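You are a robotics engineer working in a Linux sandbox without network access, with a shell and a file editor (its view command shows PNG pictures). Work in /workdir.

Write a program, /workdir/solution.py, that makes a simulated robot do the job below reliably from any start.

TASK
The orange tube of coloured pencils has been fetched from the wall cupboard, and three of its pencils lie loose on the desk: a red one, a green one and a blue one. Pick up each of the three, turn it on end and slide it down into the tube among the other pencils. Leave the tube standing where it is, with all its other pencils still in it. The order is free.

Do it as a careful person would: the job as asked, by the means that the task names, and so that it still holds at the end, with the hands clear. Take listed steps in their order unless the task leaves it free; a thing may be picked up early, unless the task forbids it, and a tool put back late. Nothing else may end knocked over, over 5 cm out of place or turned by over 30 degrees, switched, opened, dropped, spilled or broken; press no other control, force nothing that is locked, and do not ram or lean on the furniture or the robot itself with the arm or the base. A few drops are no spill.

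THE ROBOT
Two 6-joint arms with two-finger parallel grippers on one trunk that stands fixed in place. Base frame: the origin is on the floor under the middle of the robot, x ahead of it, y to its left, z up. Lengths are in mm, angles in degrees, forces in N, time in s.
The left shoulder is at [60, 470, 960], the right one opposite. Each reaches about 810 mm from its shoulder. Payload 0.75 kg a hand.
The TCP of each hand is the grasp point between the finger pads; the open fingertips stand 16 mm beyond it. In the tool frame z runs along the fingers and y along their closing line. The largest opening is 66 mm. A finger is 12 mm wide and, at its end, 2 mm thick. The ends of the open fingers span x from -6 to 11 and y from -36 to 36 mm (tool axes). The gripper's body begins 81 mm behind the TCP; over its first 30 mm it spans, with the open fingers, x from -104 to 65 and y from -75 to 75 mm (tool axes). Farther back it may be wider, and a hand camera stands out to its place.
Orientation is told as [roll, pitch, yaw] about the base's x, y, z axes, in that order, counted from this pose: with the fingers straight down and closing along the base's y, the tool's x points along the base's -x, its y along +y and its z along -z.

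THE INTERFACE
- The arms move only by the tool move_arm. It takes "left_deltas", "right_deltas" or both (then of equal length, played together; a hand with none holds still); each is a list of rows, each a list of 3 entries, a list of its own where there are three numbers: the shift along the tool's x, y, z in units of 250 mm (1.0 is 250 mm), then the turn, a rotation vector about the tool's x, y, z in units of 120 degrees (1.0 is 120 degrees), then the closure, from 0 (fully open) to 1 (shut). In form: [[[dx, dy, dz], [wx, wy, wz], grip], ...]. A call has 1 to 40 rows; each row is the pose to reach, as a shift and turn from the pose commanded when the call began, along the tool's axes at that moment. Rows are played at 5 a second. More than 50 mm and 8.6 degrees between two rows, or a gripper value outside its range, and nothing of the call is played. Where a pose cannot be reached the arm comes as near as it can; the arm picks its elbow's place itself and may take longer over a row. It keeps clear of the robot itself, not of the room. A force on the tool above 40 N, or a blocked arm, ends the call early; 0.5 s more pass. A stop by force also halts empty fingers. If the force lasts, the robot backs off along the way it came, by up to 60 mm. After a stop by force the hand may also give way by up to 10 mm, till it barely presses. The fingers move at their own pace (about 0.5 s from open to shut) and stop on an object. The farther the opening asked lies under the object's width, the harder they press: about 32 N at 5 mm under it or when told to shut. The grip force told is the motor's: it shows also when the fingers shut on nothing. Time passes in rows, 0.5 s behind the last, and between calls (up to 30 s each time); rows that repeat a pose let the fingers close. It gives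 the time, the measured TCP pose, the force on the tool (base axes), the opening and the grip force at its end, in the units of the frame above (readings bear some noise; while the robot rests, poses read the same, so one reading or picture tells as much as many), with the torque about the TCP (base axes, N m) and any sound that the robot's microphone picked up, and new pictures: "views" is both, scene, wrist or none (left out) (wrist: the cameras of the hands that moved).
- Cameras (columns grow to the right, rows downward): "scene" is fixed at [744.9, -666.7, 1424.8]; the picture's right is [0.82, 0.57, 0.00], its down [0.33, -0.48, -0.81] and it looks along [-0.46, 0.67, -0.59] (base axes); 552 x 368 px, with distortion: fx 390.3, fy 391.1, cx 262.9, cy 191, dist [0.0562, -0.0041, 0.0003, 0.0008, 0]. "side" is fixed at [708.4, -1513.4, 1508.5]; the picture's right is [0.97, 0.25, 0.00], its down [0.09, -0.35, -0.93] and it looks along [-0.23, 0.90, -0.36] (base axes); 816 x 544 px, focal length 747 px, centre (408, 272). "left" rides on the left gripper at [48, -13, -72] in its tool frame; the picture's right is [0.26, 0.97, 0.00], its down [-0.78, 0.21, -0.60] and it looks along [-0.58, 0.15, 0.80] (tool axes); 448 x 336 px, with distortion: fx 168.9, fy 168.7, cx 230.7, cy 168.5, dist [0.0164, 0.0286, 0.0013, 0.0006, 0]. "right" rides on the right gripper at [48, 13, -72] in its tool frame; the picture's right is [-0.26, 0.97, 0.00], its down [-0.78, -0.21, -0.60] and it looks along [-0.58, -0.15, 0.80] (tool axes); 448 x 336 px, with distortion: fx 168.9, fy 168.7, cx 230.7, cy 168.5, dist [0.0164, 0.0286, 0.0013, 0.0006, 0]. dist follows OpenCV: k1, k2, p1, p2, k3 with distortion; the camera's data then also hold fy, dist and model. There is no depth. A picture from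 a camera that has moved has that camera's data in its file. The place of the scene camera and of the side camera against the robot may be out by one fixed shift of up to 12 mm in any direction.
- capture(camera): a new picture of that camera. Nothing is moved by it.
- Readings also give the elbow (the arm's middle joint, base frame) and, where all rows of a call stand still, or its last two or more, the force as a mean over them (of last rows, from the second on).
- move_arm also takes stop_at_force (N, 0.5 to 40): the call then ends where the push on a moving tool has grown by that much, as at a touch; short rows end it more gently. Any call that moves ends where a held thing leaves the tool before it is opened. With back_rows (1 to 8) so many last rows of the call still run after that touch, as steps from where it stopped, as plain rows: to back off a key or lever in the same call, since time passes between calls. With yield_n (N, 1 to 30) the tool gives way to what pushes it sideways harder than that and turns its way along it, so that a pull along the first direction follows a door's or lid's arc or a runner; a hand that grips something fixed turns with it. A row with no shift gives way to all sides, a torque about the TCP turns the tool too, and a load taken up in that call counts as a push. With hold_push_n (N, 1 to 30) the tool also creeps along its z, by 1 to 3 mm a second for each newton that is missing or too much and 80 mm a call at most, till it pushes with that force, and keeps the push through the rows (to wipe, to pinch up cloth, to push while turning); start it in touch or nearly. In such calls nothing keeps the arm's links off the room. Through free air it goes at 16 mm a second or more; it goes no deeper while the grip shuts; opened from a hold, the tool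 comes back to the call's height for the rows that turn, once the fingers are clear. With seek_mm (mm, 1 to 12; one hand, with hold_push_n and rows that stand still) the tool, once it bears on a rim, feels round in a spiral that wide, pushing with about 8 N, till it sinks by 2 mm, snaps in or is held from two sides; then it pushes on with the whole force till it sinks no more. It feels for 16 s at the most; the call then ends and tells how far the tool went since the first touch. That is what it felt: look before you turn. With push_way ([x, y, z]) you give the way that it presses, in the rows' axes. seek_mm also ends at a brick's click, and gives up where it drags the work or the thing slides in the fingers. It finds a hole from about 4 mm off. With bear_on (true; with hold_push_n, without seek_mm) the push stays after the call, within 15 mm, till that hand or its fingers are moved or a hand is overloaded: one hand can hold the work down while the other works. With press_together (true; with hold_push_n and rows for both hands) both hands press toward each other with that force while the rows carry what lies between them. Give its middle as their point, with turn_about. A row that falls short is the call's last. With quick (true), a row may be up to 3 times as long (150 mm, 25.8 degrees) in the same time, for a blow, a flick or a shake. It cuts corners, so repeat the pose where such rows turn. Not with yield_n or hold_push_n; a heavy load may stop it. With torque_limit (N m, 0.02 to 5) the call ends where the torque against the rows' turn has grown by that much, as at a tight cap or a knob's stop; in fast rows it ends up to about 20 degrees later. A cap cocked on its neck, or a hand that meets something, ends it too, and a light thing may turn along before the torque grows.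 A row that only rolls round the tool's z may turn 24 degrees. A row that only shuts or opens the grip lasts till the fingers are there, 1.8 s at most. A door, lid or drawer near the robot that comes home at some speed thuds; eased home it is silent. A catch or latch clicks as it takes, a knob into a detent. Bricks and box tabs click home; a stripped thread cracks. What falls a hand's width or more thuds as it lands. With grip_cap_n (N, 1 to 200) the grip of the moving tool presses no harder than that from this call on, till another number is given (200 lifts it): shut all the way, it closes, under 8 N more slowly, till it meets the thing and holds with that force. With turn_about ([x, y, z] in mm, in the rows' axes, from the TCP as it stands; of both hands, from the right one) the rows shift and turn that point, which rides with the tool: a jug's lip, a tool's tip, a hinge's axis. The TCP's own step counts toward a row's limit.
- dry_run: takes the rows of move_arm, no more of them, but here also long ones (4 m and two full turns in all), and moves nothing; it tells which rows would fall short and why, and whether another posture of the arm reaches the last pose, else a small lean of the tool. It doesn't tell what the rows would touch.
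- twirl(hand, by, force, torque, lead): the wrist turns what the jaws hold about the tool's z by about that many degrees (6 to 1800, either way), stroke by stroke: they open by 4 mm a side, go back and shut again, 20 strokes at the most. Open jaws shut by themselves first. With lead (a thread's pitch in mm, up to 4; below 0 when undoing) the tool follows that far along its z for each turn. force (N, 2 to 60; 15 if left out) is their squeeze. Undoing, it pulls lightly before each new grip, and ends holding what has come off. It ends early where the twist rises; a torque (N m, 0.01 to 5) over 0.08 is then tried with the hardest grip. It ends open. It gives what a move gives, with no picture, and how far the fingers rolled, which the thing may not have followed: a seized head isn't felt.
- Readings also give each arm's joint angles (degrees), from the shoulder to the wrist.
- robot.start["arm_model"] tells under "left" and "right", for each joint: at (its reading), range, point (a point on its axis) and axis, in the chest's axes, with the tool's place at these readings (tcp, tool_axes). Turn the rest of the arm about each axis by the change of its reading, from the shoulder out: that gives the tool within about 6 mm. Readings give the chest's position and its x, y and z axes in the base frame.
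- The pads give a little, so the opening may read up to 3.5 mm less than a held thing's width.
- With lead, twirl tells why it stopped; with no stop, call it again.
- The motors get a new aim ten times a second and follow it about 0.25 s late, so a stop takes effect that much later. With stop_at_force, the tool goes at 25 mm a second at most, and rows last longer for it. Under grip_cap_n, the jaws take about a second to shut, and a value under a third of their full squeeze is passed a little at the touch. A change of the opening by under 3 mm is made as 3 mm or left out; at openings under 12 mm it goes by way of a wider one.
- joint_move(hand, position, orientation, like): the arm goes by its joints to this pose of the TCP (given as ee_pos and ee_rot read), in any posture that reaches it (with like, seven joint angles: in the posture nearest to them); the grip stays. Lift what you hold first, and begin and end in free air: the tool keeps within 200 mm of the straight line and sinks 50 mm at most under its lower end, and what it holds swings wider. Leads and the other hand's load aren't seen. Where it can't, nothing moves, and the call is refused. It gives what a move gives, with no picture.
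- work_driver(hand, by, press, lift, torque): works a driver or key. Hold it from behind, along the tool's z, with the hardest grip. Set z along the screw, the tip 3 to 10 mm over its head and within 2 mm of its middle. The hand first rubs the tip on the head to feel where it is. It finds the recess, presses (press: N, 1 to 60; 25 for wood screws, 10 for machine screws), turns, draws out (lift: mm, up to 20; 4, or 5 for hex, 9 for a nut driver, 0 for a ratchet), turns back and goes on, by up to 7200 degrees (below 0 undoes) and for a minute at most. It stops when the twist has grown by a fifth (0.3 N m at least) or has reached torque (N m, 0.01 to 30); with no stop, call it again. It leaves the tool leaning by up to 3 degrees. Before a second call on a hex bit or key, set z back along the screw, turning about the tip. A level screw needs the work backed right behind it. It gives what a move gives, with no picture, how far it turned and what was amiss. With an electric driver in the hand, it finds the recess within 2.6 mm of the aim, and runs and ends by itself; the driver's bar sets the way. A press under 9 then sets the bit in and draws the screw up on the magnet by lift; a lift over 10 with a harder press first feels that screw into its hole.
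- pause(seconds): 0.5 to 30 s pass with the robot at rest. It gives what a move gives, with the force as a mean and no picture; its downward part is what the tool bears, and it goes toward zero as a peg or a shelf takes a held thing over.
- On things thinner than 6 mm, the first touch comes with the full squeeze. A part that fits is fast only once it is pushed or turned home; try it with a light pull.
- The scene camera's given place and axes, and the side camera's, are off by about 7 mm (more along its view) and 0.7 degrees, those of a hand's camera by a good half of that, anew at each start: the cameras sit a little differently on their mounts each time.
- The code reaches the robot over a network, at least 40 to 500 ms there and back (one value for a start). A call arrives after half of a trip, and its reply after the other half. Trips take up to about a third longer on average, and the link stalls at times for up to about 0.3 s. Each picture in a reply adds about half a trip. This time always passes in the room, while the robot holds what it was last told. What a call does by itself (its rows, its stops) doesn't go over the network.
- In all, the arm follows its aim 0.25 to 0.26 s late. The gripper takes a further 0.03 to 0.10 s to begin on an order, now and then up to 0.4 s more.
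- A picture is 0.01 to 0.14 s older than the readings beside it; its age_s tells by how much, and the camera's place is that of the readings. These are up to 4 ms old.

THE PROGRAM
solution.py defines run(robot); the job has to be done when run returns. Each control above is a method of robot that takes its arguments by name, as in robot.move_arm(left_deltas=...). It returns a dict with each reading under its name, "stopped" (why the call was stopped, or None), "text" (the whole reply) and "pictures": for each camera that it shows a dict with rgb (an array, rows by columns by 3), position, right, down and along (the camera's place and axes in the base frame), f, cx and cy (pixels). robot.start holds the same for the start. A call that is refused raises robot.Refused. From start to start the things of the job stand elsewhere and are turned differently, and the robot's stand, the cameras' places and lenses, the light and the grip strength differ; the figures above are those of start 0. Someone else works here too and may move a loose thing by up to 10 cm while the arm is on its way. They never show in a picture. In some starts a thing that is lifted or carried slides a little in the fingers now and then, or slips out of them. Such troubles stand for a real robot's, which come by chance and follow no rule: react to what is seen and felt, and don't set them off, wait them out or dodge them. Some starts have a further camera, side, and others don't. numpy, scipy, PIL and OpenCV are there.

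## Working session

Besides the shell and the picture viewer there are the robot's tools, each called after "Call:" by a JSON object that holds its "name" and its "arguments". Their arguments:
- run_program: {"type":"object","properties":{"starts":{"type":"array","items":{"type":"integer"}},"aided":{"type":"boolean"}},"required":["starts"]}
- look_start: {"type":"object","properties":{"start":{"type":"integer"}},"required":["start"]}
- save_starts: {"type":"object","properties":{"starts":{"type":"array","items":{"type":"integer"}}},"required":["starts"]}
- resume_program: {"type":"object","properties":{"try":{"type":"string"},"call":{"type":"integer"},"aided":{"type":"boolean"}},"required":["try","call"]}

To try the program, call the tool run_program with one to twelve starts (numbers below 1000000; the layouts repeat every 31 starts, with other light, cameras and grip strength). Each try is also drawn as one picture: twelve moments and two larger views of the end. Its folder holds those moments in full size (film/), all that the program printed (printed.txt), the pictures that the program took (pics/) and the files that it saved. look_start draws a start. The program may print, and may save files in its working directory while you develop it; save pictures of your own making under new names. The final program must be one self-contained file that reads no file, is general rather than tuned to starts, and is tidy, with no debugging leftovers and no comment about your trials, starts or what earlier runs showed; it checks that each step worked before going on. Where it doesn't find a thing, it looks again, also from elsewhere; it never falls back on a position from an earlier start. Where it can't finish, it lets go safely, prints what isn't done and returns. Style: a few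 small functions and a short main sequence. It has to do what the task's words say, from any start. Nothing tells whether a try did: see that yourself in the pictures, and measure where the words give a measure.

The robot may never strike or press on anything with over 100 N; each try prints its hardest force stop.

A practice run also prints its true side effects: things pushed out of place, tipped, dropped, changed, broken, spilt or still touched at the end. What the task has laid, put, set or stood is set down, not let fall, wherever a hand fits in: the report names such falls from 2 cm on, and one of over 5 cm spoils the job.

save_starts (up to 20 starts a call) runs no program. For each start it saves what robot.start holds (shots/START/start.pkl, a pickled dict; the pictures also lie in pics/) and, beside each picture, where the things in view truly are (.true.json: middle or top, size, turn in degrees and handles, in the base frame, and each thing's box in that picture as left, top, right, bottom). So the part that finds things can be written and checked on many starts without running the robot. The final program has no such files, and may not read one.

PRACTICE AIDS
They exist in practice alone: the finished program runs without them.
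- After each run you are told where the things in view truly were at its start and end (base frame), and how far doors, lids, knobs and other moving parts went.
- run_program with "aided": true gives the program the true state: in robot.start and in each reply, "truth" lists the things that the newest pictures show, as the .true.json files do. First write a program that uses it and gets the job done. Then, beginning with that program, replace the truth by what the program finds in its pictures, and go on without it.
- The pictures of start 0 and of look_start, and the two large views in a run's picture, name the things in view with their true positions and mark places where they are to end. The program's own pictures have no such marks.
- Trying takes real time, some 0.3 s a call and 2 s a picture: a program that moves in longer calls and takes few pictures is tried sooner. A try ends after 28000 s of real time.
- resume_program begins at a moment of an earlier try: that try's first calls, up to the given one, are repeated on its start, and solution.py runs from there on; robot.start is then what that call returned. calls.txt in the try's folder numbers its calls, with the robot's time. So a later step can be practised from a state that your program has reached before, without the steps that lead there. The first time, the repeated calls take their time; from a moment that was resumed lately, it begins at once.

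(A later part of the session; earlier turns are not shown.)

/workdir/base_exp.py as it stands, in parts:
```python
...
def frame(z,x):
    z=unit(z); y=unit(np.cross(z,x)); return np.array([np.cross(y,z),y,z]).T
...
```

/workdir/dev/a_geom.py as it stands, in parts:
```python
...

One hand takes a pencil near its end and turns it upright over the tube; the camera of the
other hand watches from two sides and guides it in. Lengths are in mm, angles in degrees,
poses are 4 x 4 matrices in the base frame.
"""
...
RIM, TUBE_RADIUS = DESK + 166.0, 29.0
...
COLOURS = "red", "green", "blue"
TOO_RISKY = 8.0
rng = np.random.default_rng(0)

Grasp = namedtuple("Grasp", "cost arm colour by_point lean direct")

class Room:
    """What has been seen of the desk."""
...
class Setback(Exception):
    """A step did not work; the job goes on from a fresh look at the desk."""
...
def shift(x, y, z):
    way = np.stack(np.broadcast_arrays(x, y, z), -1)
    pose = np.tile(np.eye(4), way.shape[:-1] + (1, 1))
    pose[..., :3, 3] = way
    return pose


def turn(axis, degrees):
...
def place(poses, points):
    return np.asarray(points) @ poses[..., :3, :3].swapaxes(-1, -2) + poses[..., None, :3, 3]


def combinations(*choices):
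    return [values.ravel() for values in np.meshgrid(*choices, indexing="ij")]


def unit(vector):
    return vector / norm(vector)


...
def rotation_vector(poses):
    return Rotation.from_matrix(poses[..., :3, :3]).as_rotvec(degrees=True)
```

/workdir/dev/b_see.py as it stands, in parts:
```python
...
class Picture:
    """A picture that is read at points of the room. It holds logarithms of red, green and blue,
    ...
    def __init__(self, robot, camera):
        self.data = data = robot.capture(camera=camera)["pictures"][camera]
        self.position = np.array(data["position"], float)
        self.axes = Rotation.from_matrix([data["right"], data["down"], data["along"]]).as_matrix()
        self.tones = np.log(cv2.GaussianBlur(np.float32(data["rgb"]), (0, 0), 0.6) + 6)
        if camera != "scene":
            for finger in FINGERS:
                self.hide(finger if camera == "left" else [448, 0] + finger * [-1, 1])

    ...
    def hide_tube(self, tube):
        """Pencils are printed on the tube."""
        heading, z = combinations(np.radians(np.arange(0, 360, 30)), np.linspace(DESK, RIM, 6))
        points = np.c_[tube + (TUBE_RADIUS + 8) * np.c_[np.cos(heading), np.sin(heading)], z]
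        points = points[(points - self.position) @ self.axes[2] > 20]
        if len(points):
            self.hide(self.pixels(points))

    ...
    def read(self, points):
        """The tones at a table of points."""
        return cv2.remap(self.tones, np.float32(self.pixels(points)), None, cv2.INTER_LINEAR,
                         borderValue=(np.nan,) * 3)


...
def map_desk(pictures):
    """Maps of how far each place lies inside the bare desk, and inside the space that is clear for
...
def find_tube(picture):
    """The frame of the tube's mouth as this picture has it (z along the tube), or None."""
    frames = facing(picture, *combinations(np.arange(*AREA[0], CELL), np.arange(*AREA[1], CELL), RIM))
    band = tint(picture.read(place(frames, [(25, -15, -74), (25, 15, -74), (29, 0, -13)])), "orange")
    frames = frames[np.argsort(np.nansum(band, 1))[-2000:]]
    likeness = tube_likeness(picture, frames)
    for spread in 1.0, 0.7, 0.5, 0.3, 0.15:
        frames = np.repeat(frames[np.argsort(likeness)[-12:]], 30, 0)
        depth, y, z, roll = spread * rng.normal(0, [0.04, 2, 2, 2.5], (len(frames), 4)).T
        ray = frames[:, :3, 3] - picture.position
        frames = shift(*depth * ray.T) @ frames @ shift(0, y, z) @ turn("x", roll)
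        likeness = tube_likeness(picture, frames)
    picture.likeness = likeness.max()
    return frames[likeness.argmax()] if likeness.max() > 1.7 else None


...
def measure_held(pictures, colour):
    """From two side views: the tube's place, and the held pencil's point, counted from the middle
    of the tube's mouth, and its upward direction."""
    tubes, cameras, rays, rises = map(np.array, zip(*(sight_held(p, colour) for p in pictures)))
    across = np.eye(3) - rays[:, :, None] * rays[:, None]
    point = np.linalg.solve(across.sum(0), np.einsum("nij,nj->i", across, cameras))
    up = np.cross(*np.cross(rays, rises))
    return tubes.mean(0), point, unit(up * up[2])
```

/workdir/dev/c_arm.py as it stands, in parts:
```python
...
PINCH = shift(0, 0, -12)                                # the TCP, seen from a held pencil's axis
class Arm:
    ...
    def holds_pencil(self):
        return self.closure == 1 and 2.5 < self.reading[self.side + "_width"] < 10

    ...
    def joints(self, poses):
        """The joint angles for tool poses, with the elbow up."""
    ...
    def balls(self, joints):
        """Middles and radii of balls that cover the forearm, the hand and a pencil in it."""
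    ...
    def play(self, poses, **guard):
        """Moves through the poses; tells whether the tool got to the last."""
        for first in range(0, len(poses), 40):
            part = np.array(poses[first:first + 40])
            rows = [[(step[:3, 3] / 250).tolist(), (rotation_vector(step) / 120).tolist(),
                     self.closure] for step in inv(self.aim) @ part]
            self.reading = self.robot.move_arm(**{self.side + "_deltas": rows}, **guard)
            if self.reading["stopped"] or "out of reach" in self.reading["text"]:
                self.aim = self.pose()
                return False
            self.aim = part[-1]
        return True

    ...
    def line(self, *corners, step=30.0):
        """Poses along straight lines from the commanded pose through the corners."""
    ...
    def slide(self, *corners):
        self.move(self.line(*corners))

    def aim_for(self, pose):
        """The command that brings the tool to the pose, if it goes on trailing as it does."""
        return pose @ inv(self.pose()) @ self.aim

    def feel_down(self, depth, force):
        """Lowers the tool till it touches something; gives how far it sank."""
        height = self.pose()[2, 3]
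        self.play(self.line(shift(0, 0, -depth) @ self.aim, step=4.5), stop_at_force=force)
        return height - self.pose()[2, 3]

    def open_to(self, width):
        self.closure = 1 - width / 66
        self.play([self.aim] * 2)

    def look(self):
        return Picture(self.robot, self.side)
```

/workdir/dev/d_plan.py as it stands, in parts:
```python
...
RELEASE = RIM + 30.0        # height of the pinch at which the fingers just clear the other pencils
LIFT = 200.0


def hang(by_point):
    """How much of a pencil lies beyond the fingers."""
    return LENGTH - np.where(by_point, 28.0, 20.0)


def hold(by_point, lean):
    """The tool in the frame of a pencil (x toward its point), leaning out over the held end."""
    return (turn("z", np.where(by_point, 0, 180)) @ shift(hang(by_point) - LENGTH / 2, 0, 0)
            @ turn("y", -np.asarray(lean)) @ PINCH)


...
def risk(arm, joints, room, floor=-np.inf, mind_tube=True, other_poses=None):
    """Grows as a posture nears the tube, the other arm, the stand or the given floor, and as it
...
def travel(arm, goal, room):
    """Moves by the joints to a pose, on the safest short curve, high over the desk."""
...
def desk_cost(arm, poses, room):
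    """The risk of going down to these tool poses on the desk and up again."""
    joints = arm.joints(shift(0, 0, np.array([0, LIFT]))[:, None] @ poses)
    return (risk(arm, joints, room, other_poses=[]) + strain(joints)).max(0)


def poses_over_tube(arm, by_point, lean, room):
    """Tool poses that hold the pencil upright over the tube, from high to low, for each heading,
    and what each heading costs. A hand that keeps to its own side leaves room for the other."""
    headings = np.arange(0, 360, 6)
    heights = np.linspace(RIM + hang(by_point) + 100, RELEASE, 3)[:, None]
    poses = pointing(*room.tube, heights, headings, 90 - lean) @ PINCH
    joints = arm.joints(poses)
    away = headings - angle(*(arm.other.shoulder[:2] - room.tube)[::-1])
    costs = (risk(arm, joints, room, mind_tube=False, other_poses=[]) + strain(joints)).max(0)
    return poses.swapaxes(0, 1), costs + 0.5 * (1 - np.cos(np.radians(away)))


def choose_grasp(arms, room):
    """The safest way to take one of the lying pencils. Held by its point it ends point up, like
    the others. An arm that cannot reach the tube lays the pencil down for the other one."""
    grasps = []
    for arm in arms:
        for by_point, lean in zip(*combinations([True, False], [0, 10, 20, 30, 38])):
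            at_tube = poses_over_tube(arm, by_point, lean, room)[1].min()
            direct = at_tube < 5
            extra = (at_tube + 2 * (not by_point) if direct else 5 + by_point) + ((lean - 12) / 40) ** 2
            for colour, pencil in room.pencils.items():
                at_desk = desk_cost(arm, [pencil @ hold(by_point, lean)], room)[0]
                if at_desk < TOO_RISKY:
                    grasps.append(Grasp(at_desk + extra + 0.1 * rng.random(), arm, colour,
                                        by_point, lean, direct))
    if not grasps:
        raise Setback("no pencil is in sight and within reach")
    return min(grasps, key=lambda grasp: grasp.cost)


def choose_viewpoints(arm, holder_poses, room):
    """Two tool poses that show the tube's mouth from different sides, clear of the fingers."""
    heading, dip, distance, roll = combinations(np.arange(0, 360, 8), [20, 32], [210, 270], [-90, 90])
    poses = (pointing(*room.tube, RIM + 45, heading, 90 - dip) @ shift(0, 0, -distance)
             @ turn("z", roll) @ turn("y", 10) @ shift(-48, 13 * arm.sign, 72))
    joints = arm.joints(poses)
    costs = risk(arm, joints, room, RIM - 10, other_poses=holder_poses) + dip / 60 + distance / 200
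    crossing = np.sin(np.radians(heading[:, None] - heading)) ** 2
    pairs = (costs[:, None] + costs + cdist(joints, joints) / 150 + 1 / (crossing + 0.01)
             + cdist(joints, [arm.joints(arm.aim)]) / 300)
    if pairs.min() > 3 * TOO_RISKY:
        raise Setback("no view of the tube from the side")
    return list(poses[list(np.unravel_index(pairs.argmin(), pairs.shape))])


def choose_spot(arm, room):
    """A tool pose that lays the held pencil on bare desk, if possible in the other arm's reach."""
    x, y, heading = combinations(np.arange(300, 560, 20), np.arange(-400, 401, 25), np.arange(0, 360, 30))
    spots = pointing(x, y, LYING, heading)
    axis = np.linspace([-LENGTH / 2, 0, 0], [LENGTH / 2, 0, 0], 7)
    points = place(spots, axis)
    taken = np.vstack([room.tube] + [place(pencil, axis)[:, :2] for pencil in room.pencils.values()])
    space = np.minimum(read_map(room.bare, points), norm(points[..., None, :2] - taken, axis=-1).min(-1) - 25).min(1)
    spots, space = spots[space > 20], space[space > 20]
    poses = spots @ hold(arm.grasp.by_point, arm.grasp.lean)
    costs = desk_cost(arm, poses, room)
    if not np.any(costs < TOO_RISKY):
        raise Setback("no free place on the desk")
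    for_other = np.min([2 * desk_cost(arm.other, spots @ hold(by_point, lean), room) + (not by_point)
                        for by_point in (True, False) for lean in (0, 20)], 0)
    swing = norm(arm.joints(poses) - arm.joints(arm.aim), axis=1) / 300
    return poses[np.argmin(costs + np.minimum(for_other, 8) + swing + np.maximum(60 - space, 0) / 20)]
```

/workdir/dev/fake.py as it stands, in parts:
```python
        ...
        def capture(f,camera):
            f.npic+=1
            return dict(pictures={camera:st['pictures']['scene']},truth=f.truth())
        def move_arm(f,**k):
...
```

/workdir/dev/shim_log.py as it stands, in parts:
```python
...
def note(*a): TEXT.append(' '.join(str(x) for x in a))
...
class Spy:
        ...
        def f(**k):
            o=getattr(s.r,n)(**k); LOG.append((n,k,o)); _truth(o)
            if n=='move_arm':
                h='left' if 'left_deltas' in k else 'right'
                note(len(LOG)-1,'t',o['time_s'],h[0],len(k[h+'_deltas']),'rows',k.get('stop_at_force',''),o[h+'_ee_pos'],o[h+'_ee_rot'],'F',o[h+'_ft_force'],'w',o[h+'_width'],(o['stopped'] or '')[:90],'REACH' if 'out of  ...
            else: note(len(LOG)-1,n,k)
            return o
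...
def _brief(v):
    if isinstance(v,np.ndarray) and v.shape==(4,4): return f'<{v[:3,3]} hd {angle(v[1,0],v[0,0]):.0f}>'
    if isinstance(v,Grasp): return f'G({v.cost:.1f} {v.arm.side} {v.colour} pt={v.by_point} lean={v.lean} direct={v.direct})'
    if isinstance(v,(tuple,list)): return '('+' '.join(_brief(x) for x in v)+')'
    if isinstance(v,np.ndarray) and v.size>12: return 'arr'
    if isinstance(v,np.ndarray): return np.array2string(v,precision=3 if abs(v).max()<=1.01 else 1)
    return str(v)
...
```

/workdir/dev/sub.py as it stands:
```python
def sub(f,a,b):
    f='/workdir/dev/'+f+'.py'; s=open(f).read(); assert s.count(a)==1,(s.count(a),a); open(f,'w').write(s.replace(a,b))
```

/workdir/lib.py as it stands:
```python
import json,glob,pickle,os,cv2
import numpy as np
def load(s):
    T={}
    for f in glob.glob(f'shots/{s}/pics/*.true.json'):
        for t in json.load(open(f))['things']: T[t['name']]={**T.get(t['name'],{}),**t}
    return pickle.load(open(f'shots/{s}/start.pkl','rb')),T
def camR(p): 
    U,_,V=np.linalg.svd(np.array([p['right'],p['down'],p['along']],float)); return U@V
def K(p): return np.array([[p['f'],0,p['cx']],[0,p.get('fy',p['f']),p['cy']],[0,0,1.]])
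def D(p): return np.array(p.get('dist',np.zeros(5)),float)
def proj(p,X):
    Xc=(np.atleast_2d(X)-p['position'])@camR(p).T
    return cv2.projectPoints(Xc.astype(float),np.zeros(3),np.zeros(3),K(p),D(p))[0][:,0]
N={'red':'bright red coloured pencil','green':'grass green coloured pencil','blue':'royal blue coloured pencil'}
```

```bash
cd /workdir && cp -r dev dev_bak1 && python - <<'E'
import sys; sys.path.insert(0,'dev')
from sub import sub
sub('a_geom','Grasp = namedtuple("Grasp", "cost arm colour by_point lean direct")','Grasp = namedtuple("Grasp", "cost arm colour by_point lean")')
sub('a_geom','''One hand takes a pencil near its end and turns it upright over the tube; the camera of the
other hand watches from two sides and guides it in. Lengths are in mm, angles in degrees,
poses are 4 x 4 matrices in the base frame.''','''One hand takes a pencil by its blunt end and turns it upright over the tube, point down, so that
it parts the other pencils; the camera of the other hand watches from two sides and guides it in.
Lengths are in mm, angles in degrees, poses are 4 x 4 matrices in the base frame.''')
sub('b_see','''        self.data = data = robot.capture(camera=camera)["pictures"][camera]
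''','''        self.camera = camera
        self.data = data = robot.capture(camera=camera)["pictures"][camera]
''')
sub('b_see','''likeness.max() > 1.7 else None
''','''likeness.max() > 1.5 else None


def locate_tube(pictures, room):
    """Updates the tube's place and hides it in the pictures; tells whether any of them shows it."""
    places, weights = {}, []
    for picture in pictures:
        mouth = find_tube(picture)
        if mouth is not None:
            ray = mouth[:3, 3] - picture.position
            places[picture] = (picture.position + ray * (RIM - picture.position[2]) / ray[2])[:2]
            weights.append((200 if picture.camera == "scene" else norm(ray)) ** -2)
    if places:
        room.tube = np.average(list(places.values()), 0, weights)
    if room.tube is not None:
        for picture in pictures:
            picture.hide_tube(places.get(picture, room.tube))
    return bool(places)
''')
sub('b_see','return tubes.mean(0), point, unit(up * up[2])','return tubes.mean(0), point - [0, 0, 4], unit(up * up[2])')

sub('c_arm','''            self.reading = self.robot.move_arm(**{self.side + "_deltas": rows}, **guard)
            if self.reading["stopped"] or "out of reach" in self.reading["text"]:
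                self.aim = self.pose()
                return False
            self.aim = part[-1]
''','''            reply = self.robot.move_arm(**{self.side + "_deltas": rows}, **guard)
            self.reading = self.other.reading = reply
            if reply["stopped"]:            # a stop halts both arms where they are
                self.other.aim = self.other.pose()
            lag = inv(part[-1]) @ self.pose()
            if (reply["stopped"] or "out of reach" in reply["text"]
                    or norm(lag[:3, 3]) > 45 or norm(rotation_vector(lag)) > 8):
                self.aim = self.pose()
                return False
            self.aim = part[-1]
''')
sub('c_arm','''    def feel_down(self, depth, force):
        """Lowers the tool till it touches something; gives how far it sank."""
        height = self.pose()[2, 3]
        self.play(self.line(shift(0, 0, -depth) @ self.aim, step=4.5), stop_at_force=force)
        return height - self.pose()[2, 3]
''','''    def feel_down(self, height, force, step, clear_to, up=(0, 0, 1)):
        """Lowers the tool toward a height till it touches something; gives how far it fell short.
        A stop above clear_to is put down to the joints' friction, twice at most."""
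        for _ in range(3):
            goal = shift(*np.multiply(up, (height - self.pose()[2, 3]) / up[2])) @ self.aim
            if self.play(self.line(goal, step=step), stop_at_force=force) or self.pose()[2, 3] < clear_to:
                break
        return self.pose()[2, 3] - height

    def rise(self):
        """Goes straight up till the hand and what it holds are higher than the tube."""
        middles, radii = self.balls(self.joints(self.aim))
        missing = RIM + 40 - (middles[:, 2] - radii).min()
        if missing > 20:
            self.play(self.line(shift(0, 0, missing) @ self.aim))
''')

sub('d_plan','np.where(by_point, 28.0, 20.0)','np.where(by_point, 35.0, 20.0)')
sub('d_plan','''def poses_over_tube(arm, by_point, lean, room):
    """Tool poses that hold the pencil upright over the tube, from high to low, for each heading,
    and what each heading costs. A hand that keeps to its own side leaves room for the other."""
    headings = np.arange(0, 360, 6)
    heights = np.linspace(RIM + hang(by_point) + 100, RELEASE, 3)[:, None]''','''def poses_over_tube(arm, lean, room):
    """Tool poses that hold the pencil upright over the tube, from high to low, for each heading,
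    and what each heading costs. A hand that keeps to its own side leaves room for the other."""
    headings = np.arange(0, 360, 6)
    heights = np.linspace(RIM + hang(False) + 90, RELEASE, 3)[:, None]''')
s=open('dev/d_plan.py').read()
a=s.index('def choose_grasp'); b=s.index('def choose_viewpoints')
s=s[:a]+'''def tube_cost(arm, by_point, lean, room):
    """The risk of putting a pencil in that is held like this. Blunt end first it would catch on
    the points of the others."""
    return np.inf if by_point else poses_over_tube(arm, lean, room)[1].min()


def choose_grasp(arms, room):
    """The safest way to take one of the lying pencils. A grasp that cannot put the pencil in
    serves to lay it in a better place."""
    grasps = []
    for arm in arms:
        for by_point, lean in zip(*combinations([False, True], LEANS)):
            later = min(tube_cost(arm, by_point, lean, room), 4 + by_point) + ((lean - 12) / 40) ** 2
            for colour, pencil in room.pencils.items():
                at_desk = desk_cost(arm, [pencil @ hold(by_point, lean)], room)[0]
                if at_desk < TOO_RISKY:
                    grasps.append(Grasp(at_desk + later + 0.1 * rng.random(), arm, colour, by_point, lean))
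    if not grasps:
        raise Setback("no pencil is in sight and within reach")
    return min(grasps, key=lambda grasp: grasp.cost)


'''+s[b:]
a=s.index('    for_other = np.min'); 
s=s[:a]+'''    retake = np.min([2 * desk_cost(taker, spots @ hold(False, lean), room) + tube_cost(taker, False, lean, room)
                     for taker in (arm, arm.other) for lean in (0, 20)], 0)
    swing = norm(arm.joints(poses) - arm.joints(arm.aim), axis=1) / 300
    return poses[np.argmin(costs + np.minimum(retake, 12) + swing + np.maximum(60 - space, 0) / 20)]


'''
s=s.replace("if possible in the other arm's reach.","if possible where its blunt end is in\n    reach of an arm that can put it in.").replace("LIFT = 200.0\n","LIFT = 200.0\nLEANS = 0, 10, 20, 30, 38\n")
open('dev/d_plan.py','w').write(s)
E
cat > dev/e_steps.py <<'E'
# ---------------------------------------------------------------- steps

LOOKOUTS = [(300, 300, 1160, 27, 12), (330, 170, 1130, -10, 12), (420, 330, 1100, 10, -5)]


def survey(arms, room, wanted):
    """Finds the tube and the wanted pencils, from further places while any is missing."""
    free = [arm for arm in arms if not arm.grasp]
    pictures, tube_seen = [], False
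    for x, y, z, roll, pitch in LOOKOUTS:
        for arm in free:
            travel(arm, shift(x, y * arm.sign, z) @ turn("x", -roll * arm.sign)
                   @ turn("y", 180 - pitch) @ turn("z", 15 * arm.sign), room)
        fresh = [Picture(arms[0].robot, "scene")] + [arm.look() for arm in free]
        tube_seen |= locate_tube(fresh, room)
        pictures += fresh
        found = {colour: find_pencil(pictures, colour) for colour in wanted}
        room.pencils = {colour: pose for colour, pose in found.items() if pose is not None}
        if tube_seen and len(room.pencils) == len(wanted):
            break
    if not tube_seen:
        raise Setback("the tube is not seen standing on the desk")
    room.bare, room.clear = map_desk(pictures)


def sight(grasp, pictures, room):
    """Looks again for the chosen pencil; gives the tool pose that takes it."""
    locate_tube(pictures, room)
    pencil = find_pencil(pictures[:1], grasp.colour, room.pencils[grasp.colour])
    if pencil is None:
        raise Setback(f"the {grasp.colour} pencil is not where it was")
    room.pencils[grasp.colour] = pencil
    return pencil @ hold(grasp.by_point, grasp.lean)


def hover(arms, room):
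    """Brings a hand high over a pencil which, as seen from there, it can take."""
    for _ in range(3):
        grasp = choose_grasp(arms, room)
        arm, pose = grasp.arm, room.pencils[grasp.colour] @ hold(grasp.by_point, 0)
        outward = shift(*pose[:3, 3]) @ turn("z", arm.joints(pose)[0])
        travel(arm, outward @ turn("y", -8) @ shift(0, 0, LIFT + 30) @ inv(outward) @ pose, room)
        pose = sight(grasp, [arm.look(), Picture(arm.robot, "scene")], room)
        if pose[:3, 1] @ arm.aim[:3, 1] > 0.7 and risk(arm, arm.joints(pose), room) < TOO_RISKY:
            return grasp, pose
    raise Setback("no pencil can be taken as planned")


def touch_desk(arm, pose):
    """Lowers the tool from just above the pose until the fingertips meet the desk."""
    if arm.feel_down(pose[2, 3] - 25, 8, 3, clear_to=pose[2, 3] + 8) > 40:
        raise Setback("something is in the way above the desk")


def pick_up(arms, room):
    grasp, pose = hover(arms, room)
    arm = grasp.arm
    arm.slide(shift(0, 0, LIFT - 20) @ pose, shift(0, 0, 35) @ pose)
    before, pose = pose, sight(grasp, [arm.look()], room)
    change = inv(before) @ pose
    if (norm(change[:3, 3]) > 45 or norm(rotation_vector(change)) > 20
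            or risk(arm, arm.joints(pose), room) > 2 * TOO_RISKY):
        raise Setback(f"the {grasp.colour} pencil does not lie as it seemed to")
    if norm(change[:3, 3]) > 12:
        arm.slide(shift(0, 0, 50) @ pose, shift(0, 0, 35) @ pose)
        pose = sight(grasp, [arm.look()], room)
    arm.closure = 0.5
    arm.slide(arm.aim_for(shift(0, 0, 20) @ pose))
    touch_desk(arm, pose)
    arm.open_to(0)
    if not arm.holds_pencil():
        arm.open_to(33)
        raise Setback(f"the fingers missed the {grasp.colour} pencil")
    arm.grasp = grasp
    del room.pencils[grasp.colour]
    arm.slide(shift(0, 0, LIFT) @ pose)
    return grasp


def let_go(arm):
    arm.open_to(22)
    arm.grasp = None
    arm.rise()


def lay_down(arm, room):
    pose = choose_spot(arm, room)
    travel(arm, shift(0, 0, LIFT) @ pose, room)
    arm.slide(shift(0, 0, 30) @ pose)
    touch_desk(arm, pose)
    let_go(arm)


def inspect(arm, viewpoints, room):
    """Looks at the held pencil from both viewpoints; see measure_held."""
    pictures = [arm.other.look()]
    viewpoints.reverse()
    travel(arm.other, viewpoints[0], room)
    tube, point, up = measure_held(pictures + [arm.other.look()], arm.grasp.colour)
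    if norm(point[:2] + hang(False) * up[:2]) > 50:
        raise Setback("the tube is not under the hand")
    return point, up


def line_up(arm, viewpoints, spot, slant, room):
    """Sets the pencil on a slanted line through a spot of the tube's mouth; gives the tool's height
    at which the point will be level with the rim."""
    for _ in range(5):
        point, up = inspect(arm, viewpoints, room)
        miss, pose = spot + 32 * slant - point, arm.pose()
        if norm(miss[:2]) < 4 and abs(miss[2]) < 12 and norm(up - slant) < 0.05:
            return pose[2, 3] - point[2]
        pivot = shift(*(pose @ inv(PINCH))[:3, 3] - up * hang(False))
        tilt = turn("x", np.degrees(up[1] - slant[1])) @ turn("y", np.degrees(slant[0] - up[0]))
        goal = arm.aim_for(shift(*miss) @ pivot @ tilt @ inv(pivot) @ pose)
        arm.slide(shift(0, 0, 40) @ goal, goal)
    raise Setback("the pencil does not settle over the tube")


def insert(arm, side, room):
    """Slides the held pencil in, leaning toward the given side of the tube, where its flat top
    will be out of the next one's way."""
    poses, costs = poses_over_tube(arm, arm.grasp.lean, room)
    poses = poses[np.argmin(costs + norm(arm.joints(poses[:, 0]) - arm.joints(arm.aim), axis=1) / 400)]
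    viewpoints = choose_viewpoints(arm.other, poses, room)
    travel(arm, poses[0], room)
    arm.slide(shift(0, 0, -35) @ poses[0])
    travel(arm.other, viewpoints[0], room)
    for attempt in range(4):
        spot = 10 * turn("z", side + 90 * attempt)[:3, 0]
        slant = unit(spot + [0, 0, 130])
        level = line_up(arm, viewpoints, spot, slant, room)
        over = arm.aim
        if arm.feel_down(level - 3, 5 + attempt, 2, clear_to=level + 20, up=slant) < 9:
            point, up = inspect(arm, viewpoints, room)
            if norm(point[:2]) < TUBE_RADIUS - 6 and norm(up - slant) < 0.12:
                home = poses[-1][2, 3]
                if arm.feel_down(home, 10, 4.5, clear_to=home + 10, up=slant) < 15 or not arm.holds_pencil():
                    arm.other.look()
                    let_go(arm)
                    arm.other.look(), arm.look()
                    return
        arm.slide(shift(0, 0, 40) @ over, over)
    raise Setback(f"the {arm.grasp.colour} pencil does not go in")


def regroup(arms):
    """Notes which hands are empty and lifts both clear."""
    for arm in arms:
        if arm.grasp and not arm.holds_pencil():
            let_go(arm)
        arm.rise()
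        if not arm.grasp:
            arm.closure = 0.0


def run(robot):
    arms = Arm(robot, "left"), Arm(robot, "right")
    arms[0].other, arms[1].other = arms[::-1]
    room, loose = Room(), list(COLOURS)
    for _ in range(10):
        try:
            regroup(arms)
            grasp = arms[0].grasp or arms[1].grasp
            survey(arms, room, [c for c in loose if not grasp or c != grasp.colour])
            if not loose:
                break
            grasp = grasp or pick_up(arms, room)
            if tube_cost(grasp.arm, grasp.by_point, grasp.lean, room) < 5:
                insert(grasp.arm, 120 * len(loose), room)
                loose.remove(grasp.colour)
            else:
                lay_down(grasp.arm, room)
        except Setback as setback:
            print(setback)
    print("not done:", loose)
E
python - <<'E'
import sys; sys.path.insert(0,'/workdir/dev')
from sub import sub
sub('shim_log',' lean={v.lean} direct={v.direct})',' lean={v.lean})')
sub('shim_log','''        key=a[1] if name=='find_pencil' else a[1].grasp.colour if name=='measure_held' else 'tube' if name=='find_tube' else None
        tr=TRUE.get(key)
        extra=(a[1].pose(),a[1].grasp.colour,a[1].grasp.by_point,a[1].grasp.lean,a[2].tube) if name=='measure_held' else (a[1],a[2].tube,a[3] if len(a)>3 else None) if name=='find_pencil' else None
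        if key: NOTES.append((name,[p.index for p in a[0]],extra,v,{k:dict(x) for k,x in TRUE.items()}))
        note('   ',name,key or '',_brief(v),f'cpu {time.process_time()-t:.2f}',*(['TRUE',tr['centre'],tr['yaw'],tr['tilt'],tr['foot_top_z']] if tr else []))
        return v''','''        finally:
            key=a[1] if name in('find_pencil','measure_held') else 'tube' if name=='locate_tube' else None
            tr=TRUE.get(key)
            if name=='survey': ROOM[:]=[a[1],a[0]]
            if name=='locate_tube': ROOM[:1]=[a[1]]
            held=[x for x in ROOM[1] if x.grasp] if len(ROOM)>1 else []
            extra=(held[0].pose(),a[1],False,held[0].grasp.lean,ROOM[0].tube) if name=='measure_held' else (a[1],ROOM[0].tube,a[2] if len(a)>2 else None) if name=='find_pencil' else None
            if key: NOTES.append((name.replace('locate','find'),[p.index for p in a[0]],extra,v,{k:dict(x) for k,x in TRUE.items()}))
        note('   ',name,key or '',_brief(v),a[1].tube if name=='locate_tube' else '',[round(float(p.likeness),1) for p in a[0]] if name in('locate_tube','measure_held') else '',f'cpu {time.process_time()-t:.2f}',*(['TRUE',tr['centre'],tr['tilt']] if tr else []),*([TRUE['tube']['centre'][:2],TRUE['tube']['tilt']] if tr and name=='measure_held' else []))
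        return v''')
sub('shim_log','''        t=time.process_time()
''','''        t=time.process_time(); v=None
''')
sub('shim_log',"LOG=[];","LOG=[]; ROOM=[];")
sub('shim_log',"('find_tube','find_pencil','measure_held','choose_grasp'","('locate_tube','find_pencil','measure_held','choose_grasp'")
E
cat > dev/shim_truth.py <<'E'

TRUE={}
def locate_tube(pictures,room):
    for p in pictures: p.likeness=0
    room.tube=np.array(TRUE['tube']['centre'][:2],float); return True
def find_pencil(pictures,colour,near=None):
    P=FAKE.pen[colour]
    return P if abs(P[2,3]-753)<10 else None
def measure_held(pictures,colour):
    P=FAKE.pen[colour]; t=np.array(TRUE['tube']['centre'][:2],float)
    return t,P[:3,3]+87.5*P[:3,0]-np.r_[t,RIM],-P[:3,0]
E
python - <<'E'
import sys; sys.path.insert(0,'/workdir/dev')
from sub import sub
sub('fake',"    fp=M['find_pencil']\n","    M['FAKE']=f\n")
sub('fake',"P=M['desk_points'](5.,750)-","P=M['table'](np.arange(*M['AREA'][0],5.),np.arange(*M['AREA'][1],5.),750)-")
sub('fake',"    M['find_pencil']=lambda p,c,room,near=None: f.pen[c] if fp(p,c,room,near) is not None else None\n","")
sub('fake',"M['shift'](0,0,20)@P","M['shift'](0,0,25)@P")
sub('fake',".replace(' direct=True','').replace('pt=True ','')",".replace('pt=False ','').replace('lean=','')")
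E
nproc; (for s in $(seq 0 30); do echo $s; done) | OMP_NUM_THREADS=1 xargs -P 4 -n 1 python dev/fake.py 2>&1 | grep -v 'not done: \[\]' | sort -n
```

```text
2
               ~~~~~^^^^^^^^^^^^^^^^^^^^^^^^
               ~~~~~^^^^^^^^^^^^^^^^^^^^^^^^
               ~~~~~^^^^^^^^^^^^^^^^^^^^^^^^
               ~~~~~^^^^^^^^^^^^^^^^^^^^^^^^
               ~~~~~^^^^^^^^^^^^^^^^^^^^^^^^
               ~~~~~^^^^^^^^^^^^^^^^^^^^^^^^
               ~~~~~^^^^^^^^^^^^^^^^^^^^^^^^
               ~~~~~^^^^^^^^^^^^^^^^^^^^^^^^
               ~~~~~^^^^^^^^^^^^^^^^^^^^^^^^
               ~~~~~^^^^^^^^^^^^^^^^^^^^^^^^
               ~~~~~^^^^^^^^^^^^^^^^^^^^^^^^
               ~~~~~^^^^^^^^^^^^^^^^^^^^^^^^
               ~~~~~^^^^^^^^^^^^^^^^^^^^^^^^
               ~~~~~^^^^^^^^^^^^^^^^^^^^^^^^
               ~~~~~^^^^^^^^^^^^^^^^^^^^^^^^
               ~~~~~^^^^^^^^^^^^^^^^^^^^^^^^
               ~~~~~^^^^^^^^^^^^^^^^^^^^^^^^
               ~~~~~^^^^^^^^^^^^^^^^^^^^^^^^
               ~~~~~^^^^^^^^^^^^^^^^^^^^^^^^
               ~~~~~^^^^^^^^^^^^^^^^^^^^^^^^
               ~~~~~^^^^^^^^^^^^^^^^^^^^^^^^
               ~~~~~^^^^^^^^^^^^^^^^^^^^^^^^
               ~~~~~^^^^^^^^^^^^^^^^^^^^^^^^
               ~~~~~^^^^^^^^^^^^^^^^^^^^^^^^
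               ~~~~~^^^^^^^^^^^^^^^^^^^^^^^^
               ~~~~~^^^^^^^^^^^^^^^^^^^^^^^^
               ~~~~~^^^^^^^^^^^^^^^^^^^^^^^^
               ~~~~~^^^^^^^^^^^^^^^^^^^^^^^^
               ~~~~~^^^^^^^^^^^^^^^^^^^^^^^^
               ~~~~~^^^^^^^^^^^^^^^^^^^^^^^^
               ~~~~~^^^^^^^^^^^^^^^^^^^^^^^^
         ~~~~~~~~^^^
         ~~~~~~~~^^^
         ~~~~~~~~^^^
         ~~~~~~~~^^^
         ~~~~~~~~^^^
         ~~~~~~~~^^^
         ~~~~~~~~^^^
         ~~~~~~~~^^^
         ~~~~~~~~^^^
         ~~~~~~~~^^^
         ~~~~~~~~^^^
         ~~~~~~~~^^^
         ~~~~~~~~^^^
         ~~~~~~~~^^^
         ~~~~~~~~^^^
         ~~~~~~~~^^^
         ~~~~~~~~^^^
         ~~~~~~~~^^^
         ~~~~~~~~^^^
         ~~~~~~~~^^^
         ~~~~~~~~^^^
         ~~~~~~~~^^^
         ~~~~~~~~^^^
         ~~~~~~~~^^^
         ~~~~~~~~^^^
         ~~~~~~~~^^^
         ~~~~~~~~^^^
         ~~~~~~~~^^^
         ~~~~~~~~^^^
         ~~~~~~~~^^^
         ~~~~~~~~^^^
    if s!='v': trial(int(s),'v' in sys.argv)
    if s!='v': trial(int(s),'v' in sys.argv)
    if s!='v': trial(int(s),'v' in sys.argv)
    if s!='v': trial(int(s),'v' in sys.argv)
    if s!='v': trial(int(s),'v' in sys.argv)
    if s!='v': trial(int(s),'v' in sys.argv)
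    if s!='v': trial(int(s),'v' in sys.argv)
    if s!='v': trial(int(s),'v' in sys.argv)
    if s!='v': trial(int(s),'v' in sys.argv)
    if s!='v': trial(int(s),'v' in sys.argv)
    if s!='v': trial(int(s),'v' in sys.argv)
    if s!='v': trial(int(s),'v' in sys.argv)
    if s!='v': trial(int(s),'v' in sys.argv)
    if s!='v': trial(int(s),'v' in sys.argv)
    if s!='v': trial(int(s),'v' in sys.argv)
    if s!='v': trial(int(s),'v' in sys.argv)
    if s!='v': trial(int(s),'v' in sys.argv)
    if s!='v': trial(int(s),'v' in sys.argv)
    if s!='v': trial(int(s),'v' in sys.argv)
    if s!='v': trial(int(s),'v' in sys.argv)
    if s!='v': trial(int(s),'v' in sys.argv)
    if s!='v': trial(int(s),'v' in sys.argv)
    if s!='v': trial(int(s),'v' in sys.argv)
    if s!='v': trial(int(s),'v' in sys.argv)
    if s!='v': trial(int(s),'v' in sys.argv)
    if s!='v': trial(int(s),'v' in sys.argv)
    if s!='v': trial(int(s),'v' in sys.argv)
    if s!='v': trial(int(s),'v' in sys.argv)
    if s!='v': trial(int(s),'v' in sys.argv)
    if s!='v': trial(int(s),'v' in sys.argv)
    if s!='v': trial(int(s),'v' in sys.argv)
    try: M['run'](f)
    try: M['run'](f)
    try: M['run'](f)
    try: M['run'](f)
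    try: M['run'](f)
    try: M['run'](f)
    try: M['run'](f)
    try: M['run'](f)
    try: M['run'](f)
    try: M['run'](f)
    try: M['run'](f)
    try: M['run'](f)
    try: M['run'](f)
    try: M['run'](f)
    try: M['run'](f)
    try: M['run'](f)
    try: M['run'](f)
    try: M['run'](f)
    try: M['run'](f)
    try: M['run'](f)
    try: M['run'](f)
    try: M['run'](f)
    try: M['run'](f)
    try: M['run'](f)
    try: M['run'](f)
    try: M['run'](f)
    try: M['run'](f)
    try: M['run'](f)
    try: M['run'](f)
    try: M['run'](f)
    try: M['run'](f)
  File "/workdir/dev/fake.py", line 49, in trial
  File "/workdir/dev/fake.py", line 49, in trial
  File "/workdir/dev/fake.py", line 49, in trial
  File "/workdir/dev/fake.py", line 49, in trial
  File "/workdir/dev/fake.py", line 49, in trial
  File "/workdir/dev/fake.py", line 49, in trial
  File "/workdir/dev/fake.py", line 49, in trial
  File "/workdir/dev/fake.py", line 49, in trial
  File "/workdir/dev/fake.py", line 49, in trial
  File "/workdir/dev/fake.py", line 49, in trial
  File "/workdir/dev/fake.py", line 49, in trial
  File "/workdir/dev/fake.py", line 49, in trial
  File "/workdir/dev/fake.py", line 49, in trial
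  File "/workdir/dev/fake.py", line 49, in trial
  File "/workdir/dev/fake.py", line 49, in trial
  File "/workdir/dev/fake.py", line 49, in trial
  File "/workdir/dev/fake.py", line 49, in trial
  File "/workdir/dev/fake.py", line 49, in trial
  File "/workdir/dev/fake.py", line 49, in trial
  File "/workdir/dev/fake.py", line 49, in trial
  File "/workdir/dev/fake.py", line 49, in trial
  File "/workdir/dev/fake.py", line 49, in trial
  File "/workdir/dev/fake.py", line 49, in trial
  File "/workdir/dev/fake.py", line 49, in trial
  File "/workdir/dev/fake.py", line 49, in trial
  File "/workdir/dev/fake.py", line 49, in trial
  File "/workdir/dev/fake.py", line 49, in trial
  File "/workdir/dev/fake.py", line 49, in trial
  File "/workdir/dev/fake.py", line 49, in trial
  File "/workdir/dev/fake.py", line 49, in trial
  File "/workdir/dev/fake.py", line 49, in trial
  File "/workdir/dev/fake.py", line 56, in <module>
  File "/workdir/dev/fake.py", line 56, in <module>
  File "/workdir/dev/fake.py", line 56, in <module>
  File "/workdir/dev/fake.py", line 56, in <module>
  File "/workdir/dev/fake.py", line 56, in <module>
  File "/workdir/dev/fake.py", line 56, in <module>
  File "/workdir/dev/fake.py", line 56, in <module>
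  File "/workdir/dev/fake.py", line 56, in <module>
  File "/workdir/dev/fake.py", line 56, in <module>
  File "/workdir/dev/fake.py", line 56, in <module>
  File "/workdir/dev/fake.py", line 56, in <module>
  File "/workdir/dev/fake.py", line 56, in <module>
  File "/workdir/dev/fake.py", line 56, in <module>
  File "/workdir/dev/fake.py", line 56, in <module>
  File "/workdir/dev/fake.py", line 56, in <module>
  File "/workdir/dev/fake.py", line 56, in <module>
  File "/workdir/dev/fake.py", line 56, in <module>
  File "/workdir/dev/fake.py", line 56, in <module>
  File "/workdir/dev/fake.py", line 56, in <module>
  File "/workdir/dev/fake.py", line 56, in <module>
  File "/workdir/dev/fake.py", line 56, in <module>
  File "/workdir/dev/fake.py", line 56, in <module>
  File "/workdir/dev/fake.py", line 56, in <module>
  File "/workdir/dev/fake.py", line 56, in <module>
  File "/workdir/dev/fake.py", line 56, in <module>
  File "/workdir/dev/fake.py", line 56, in <module>
  File "/workdir/dev/fake.py", line 56, in <module>
  File "/workdir/dev/fake.py", line 56, in <module>
  File "/workdir/dev/fake.py", line 56, in <module>
  File "/workdir/dev/fake.py", line 56, in <module>
  File "/workdir/dev/fake.py", line 56, in <module>
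  File "<string>", line 684, in inspect
  File "<string>", line 684, in inspect
  File "<string>", line 684, in inspect
  File "<string>", line 684, in inspect
  File "<string>", line 684, in inspect
  File "<string>", line 684, in inspect
  File "<string>", line 684, in inspect
  File "<string>", line 684, in inspect
  File "<string>", line 684, in inspect
  File "<string>", line 684, in inspect
  File "<string>", line 684, in inspect
  File "<string>", line 684, in inspect
  File "<string>", line 684, in inspect
  File "<string>", line 684, in inspect
  File "<string>", line 684, in inspect
  File "<string>", line 684, in inspect
  File "<string>", line 684, in inspect
  File "<string>", line 684, in inspect
  File "<string>", line 684, in inspect
  File "<string>", line 684, in inspect
  File "<string>", line 684, in inspect
  File "<string>", line 684, in inspect
  File "<string>", line 684, in inspect
  File "<string>", line 684, in inspect
  File "<string>", line 684, in inspect
  File "<string>", line 684, in inspect
  File "<string>", line 684, in inspect
  File "<string>", line 684, in inspect
  File "<string>", line 684, in inspect
  File "<string>", line 684, in inspect
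  File "<string>", line 684, in inspect
  File "<string>", line 694, in line_up
  File "<string>", line 694, in line_up
  File "<string>", line 694, in line_up
  File "<string>", line 694, in line_up
  File "<string>", line 694, in line_up
  File "<string>", line 694, in line_up
  File "<string>", line 694, in line_up
  File "<string>", line 694, in line_up
  File "<string>", line 694, in line_up
  File "<string>", line 694, in line_up
  File "<string>", line 694, in line_up
  File "<string>", line 694, in line_up
  File "<string>", line 694, in line_up
  File "<string>", line 694, in line_up
  File "<string>", line 694, in line_up
  File "<string>", line 694, in line_up
  File "<string>", line 694, in line_up
  File "<string>", line 694, in line_up
  File "<string>", line 694, in line_up
  File "<string>", line 694, in line_up
  File "<string>", line 694, in line_up
  File "<string>", line 694, in line_up
  File "<string>", line 694, in line_up
  File "<string>", line 694, in line_up
  File "<string>", line 694, in line_up
  File "<string>", line 694, in line_up
  File "<string>", line 694, in line_up
  File "<string>", line 694, in line_up
  File "<string>", line 694, in line_up
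  File "<string>", line 694, in line_up
  File "<string>", line 694, in line_up
  File "<string>", line 717, in insert
  File "<string>", line 717, in insert
  File "<string>", line 717, in insert
  File "<string>", line 717, in insert
  File "<string>", line 717, in insert
  File "<string>", line 717, in insert
  File "<string>", line 717, in insert
  File "<string>", line 717, in insert
  File "<string>", line 717, in insert
  File "<string>", line 717, in insert
  File "<string>", line 717, in insert
  File "<string>", line 717, in insert
  File "<string>", line 717, in insert
  File "<string>", line 717, in insert
  File "<string>", line 717, in insert
  File "<string>", line 717, in insert
  File "<string>", line 717, in insert
  File "<string>", line 717, in insert
  File "<string>", line 717, in insert
  File "<string>", line 717, in insert
  File "<string>", line 717, in insert
  File "<string>", line 717, in insert
  File "<string>", line 717, in insert
  File "<string>", line 717, in insert
  File "<string>", line 717, in insert
  File "<string>", line 717, in insert
  File "<string>", line 717, in insert
  File "<string>", line 717, in insert
  File "<string>", line 717, in insert
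  File "<string>", line 717, in insert
  File "<string>", line 717, in insert
  File "<string>", line 755, in run
  File "<string>", line 755, in run
  File "<string>", line 755, in run
  File "<string>", line 755, in run
  File "<string>", line 755, in run
  File "<string>", line 755, in run
  File "<string>", line 755, in run
  File "<string>", line 755, in run
  File "<string>", line 755, in run
  File "<string>", line 755, in run
  File "<string>", line 755, in run
  File "<string>", line 755, in run
  File "<string>", line 755, in run
  File "<string>", line 755, in run
  File "<string>", line 755, in run
  File "<string>", line 755, in run
  File "<string>", line 755, in run
  File "<string>", line 755, in run
  File "<string>", line 755, in run
  File "<string>", line 755, in run
  File "<string>", line 755, in run
  File "<string>", line 755, in run
  File "<string>", line 755, in run
  File "<string>", line 755, in run
  File "<string>", line 755, in run
  File "<string>", line 755, in run
  File "<string>", line 755, in run
  File "<string>", line 755, in run
  File "<string>", line 755, in run
  File "<string>", line 755, in run
  File "<string>", line 755, in run
  File "<string>", line 805, in g
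  File "<string>", line 805, in g
  File "<string>", line 805, in g
  File "<string>", line 805, in g
  File "<string>", line 805, in g
  File "<string>", line 805, in g
  File "<string>", line 805, in g
  File "<string>", line 805, in g
  File "<string>", line 805, in g
  File "<string>", line 805, in g
  File "<string>", line 805, in g
  File "<string>", line 805, in g
  File "<string>", line 805, in g
  File "<string>", line 805, in g
  File "<string>", line 805, in g
  File "<string>", line 805, in g
  File "<string>", line 805, in g
  File "<string>", line 805, in g
  File "<string>", line 805, in g
  File "<string>", line 805, in g
  File "<string>", line 805, in g
  File "<string>", line 805, in g
  File "<string>", line 805, in g
  File "<string>", line 805, in g
  File "<string>", line 805, in g
  File "<string>", line 805, in g
  File "<string>", line 805, in g
  File "<string>", line 805, in g
  File "<string>", line 805, in g
  File "<string>", line 805, in g
  File "<string>", line 805, in g
  File "<string>", line 805, in g
  File "<string>", line 805, in g
  File "<string>", line 805, in g
  File "<string>", line 805, in g
  File "<string>", line 805, in g
  File "<string>", line 805, in g
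  File "<string>", line 805, in g
  File "<string>", line 805, in g
  File "<string>", line 805, in g
  File "<string>", line 805, in g
  File "<string>", line 805, in g
  File "<string>", line 805, in g
  File "<string>", line 805, in g
  File "<string>", line 805, in g
  File "<string>", line 805, in g
  File "<string>", line 805, in g
  File "<string>", line 805, in g
  File "<string>", line 805, in g
  File "<string>", line 805, in g
  File "<string>", line 805, in g
  File "<string>", line 805, in g
  File "<string>", line 805, in g
  File "<string>", line 805, in g
  File "<string>", line 805, in g
  File "<string>", line 805, in g
  File "<string>", line 805, in g
  File "<string>", line 805, in g
  File "<string>", line 805, in g
  File "<string>", line 805, in g
  File "<string>", line 805, in g
  File "<string>", line 805, in g
  File "<string>", line 815, in g
  File "<string>", line 815, in g
  File "<string>", line 815, in g
  File "<string>", line 815, in g
  File "<string>", line 815, in g
  File "<string>", line 815, in g
  File "<string>", line 815, in g
  File "<string>", line 815, in g
  File "<string>", line 815, in g
  File "<string>", line 815, in g
  File "<string>", line 815, in g
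  File "<string>", line 815, in g
  File "<string>", line 815, in g
  File "<string>", line 815, in g
  File "<string>", line 815, in g
  File "<string>", line 815, in g
  File "<string>", line 815, in g
  File "<string>", line 815, in g
  File "<string>", line 815, in g
  File "<string>", line 815, in g
  File "<string>", line 815, in g
  File "<string>", line 815, in g
  File "<string>", line 815, in g
  File "<string>", line 815, in g
  File "<string>", line 815, in g
  File "<string>", line 815, in g
  File "<string>", line 815, in g
  File "<string>", line 815, in g
  File "<string>", line 815, in g
  File "<string>", line 815, in g
  File "<string>", line 815, in g
  File "<string>", line 831, in run
  File "<string>", line 831, in run
  File "<string>", line 831, in run
  File "<string>", line 831, in run
  File "<string>", line 831, in run
  File "<string>", line 831, in run
  File "<string>", line 831, in run
  File "<string>", line 831, in run
  File "<string>", line 831, in run
  File "<string>", line 831, in run
  File "<string>", line 831, in run
  File "<string>", line 831, in run
  File "<string>", line 831, in run
  File "<string>", line 831, in run
  File "<string>", line 831, in run
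  File "<string>", line 831, in run
  File "<string>", line 831, in run
  File "<string>", line 831, in run
  File "<string>", line 831, in run
  File "<string>", line 831, in run
  File "<string>", line 831, in run
  File "<string>", line 831, in run
  File "<string>", line 831, in run
  File "<string>", line 831, in run
  File "<string>", line 831, in run
  File "<string>", line 831, in run
  File "<string>", line 831, in run
  File "<string>", line 831, in run
  File "<string>", line 831, in run
  File "<string>", line 831, in run
  File "<string>", line 831, in run
AttributeError: 'Picture' object has no attribute 'likeness'
AttributeError: 'Picture' object has no attribute 'likeness'
AttributeError: 'Picture' object has no attribute 'likeness'
AttributeError: 'Picture' object has no attribute 'likeness'
AttributeError: 'Picture' object has no attribute 'likeness'
AttributeError: 'Picture' object has no attribute 'likeness'
AttributeError: 'Picture' object has no attribute 'likeness'
AttributeError: 'Picture' object has no attribute 'likeness'
AttributeError: 'Picture' object has no attribute 'likeness'
AttributeError: 'Picture' object has no attribute 'likeness'
AttributeError: 'Picture' object has no attribute 'likeness'
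AttributeError: 'Picture' object has no attribute 'likeness'
AttributeError: 'Picture' object has no attribute 'likeness'
AttributeError: 'Picture' object has no attribute 'likeness'
AttributeError: 'Picture' object has no attribute 'likeness'
AttributeError: 'Picture' object has no attribute 'likeness'
AttributeError: 'Picture' object has no attribute 'likeness'
AttributeError: 'Picture' object has no attribute 'likeness'
AttributeError: 'Picture' object has no attribute 'likeness'
AttributeError: 'Picture' object has no attribute 'likeness'
AttributeError: 'Picture' object has no attribute 'likeness'
AttributeError: 'Picture' object has no attribute 'likeness'
AttributeError: 'Picture' object has no attribute 'likeness'
AttributeError: 'Picture' object has no attribute 'likeness'
AttributeError: 'Picture' object has no attribute 'likeness'
AttributeError: 'Picture' object has no attribute 'likeness'
AttributeError: 'Picture' object has no attribute 'likeness'
AttributeError: 'Picture' object has no attribute 'likeness'
AttributeError: 'Picture' object has no attribute 'likeness'
AttributeError: 'Picture' object has no attribute 'likeness'
AttributeError: 'Picture' object has no attribute 'likeness'
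Traceback (most recent call last):
Traceback (most recent call last):
Traceback (most recent call last):
Traceback (most recent call last):
Traceback (most recent call last):
Traceback (most recent call last):
Traceback (most recent call last):
Traceback (most recent call last):
Traceback (most recent call last):
Traceback (most recent call last):
Traceback (most recent call last):
Traceback (most recent call last):
Traceback (most recent call last):
Traceback (most recent call last):
Traceback (most recent call last):
Traceback (most recent call last):
Traceback (most recent call last):
Traceback (most recent call last):
Traceback (most recent call last):
Traceback (most recent call last):
Traceback (most recent call last):
Traceback (most recent call last):
Traceback (most recent call last):
Traceback (most recent call last):
Traceback (most recent call last):
Traceback (most recent call last):
Traceback (most recent call last):
Traceback (most recent call last):
Traceback (most recent call last):
Traceback (most recent call last):
Traceback (most recent call last):
```

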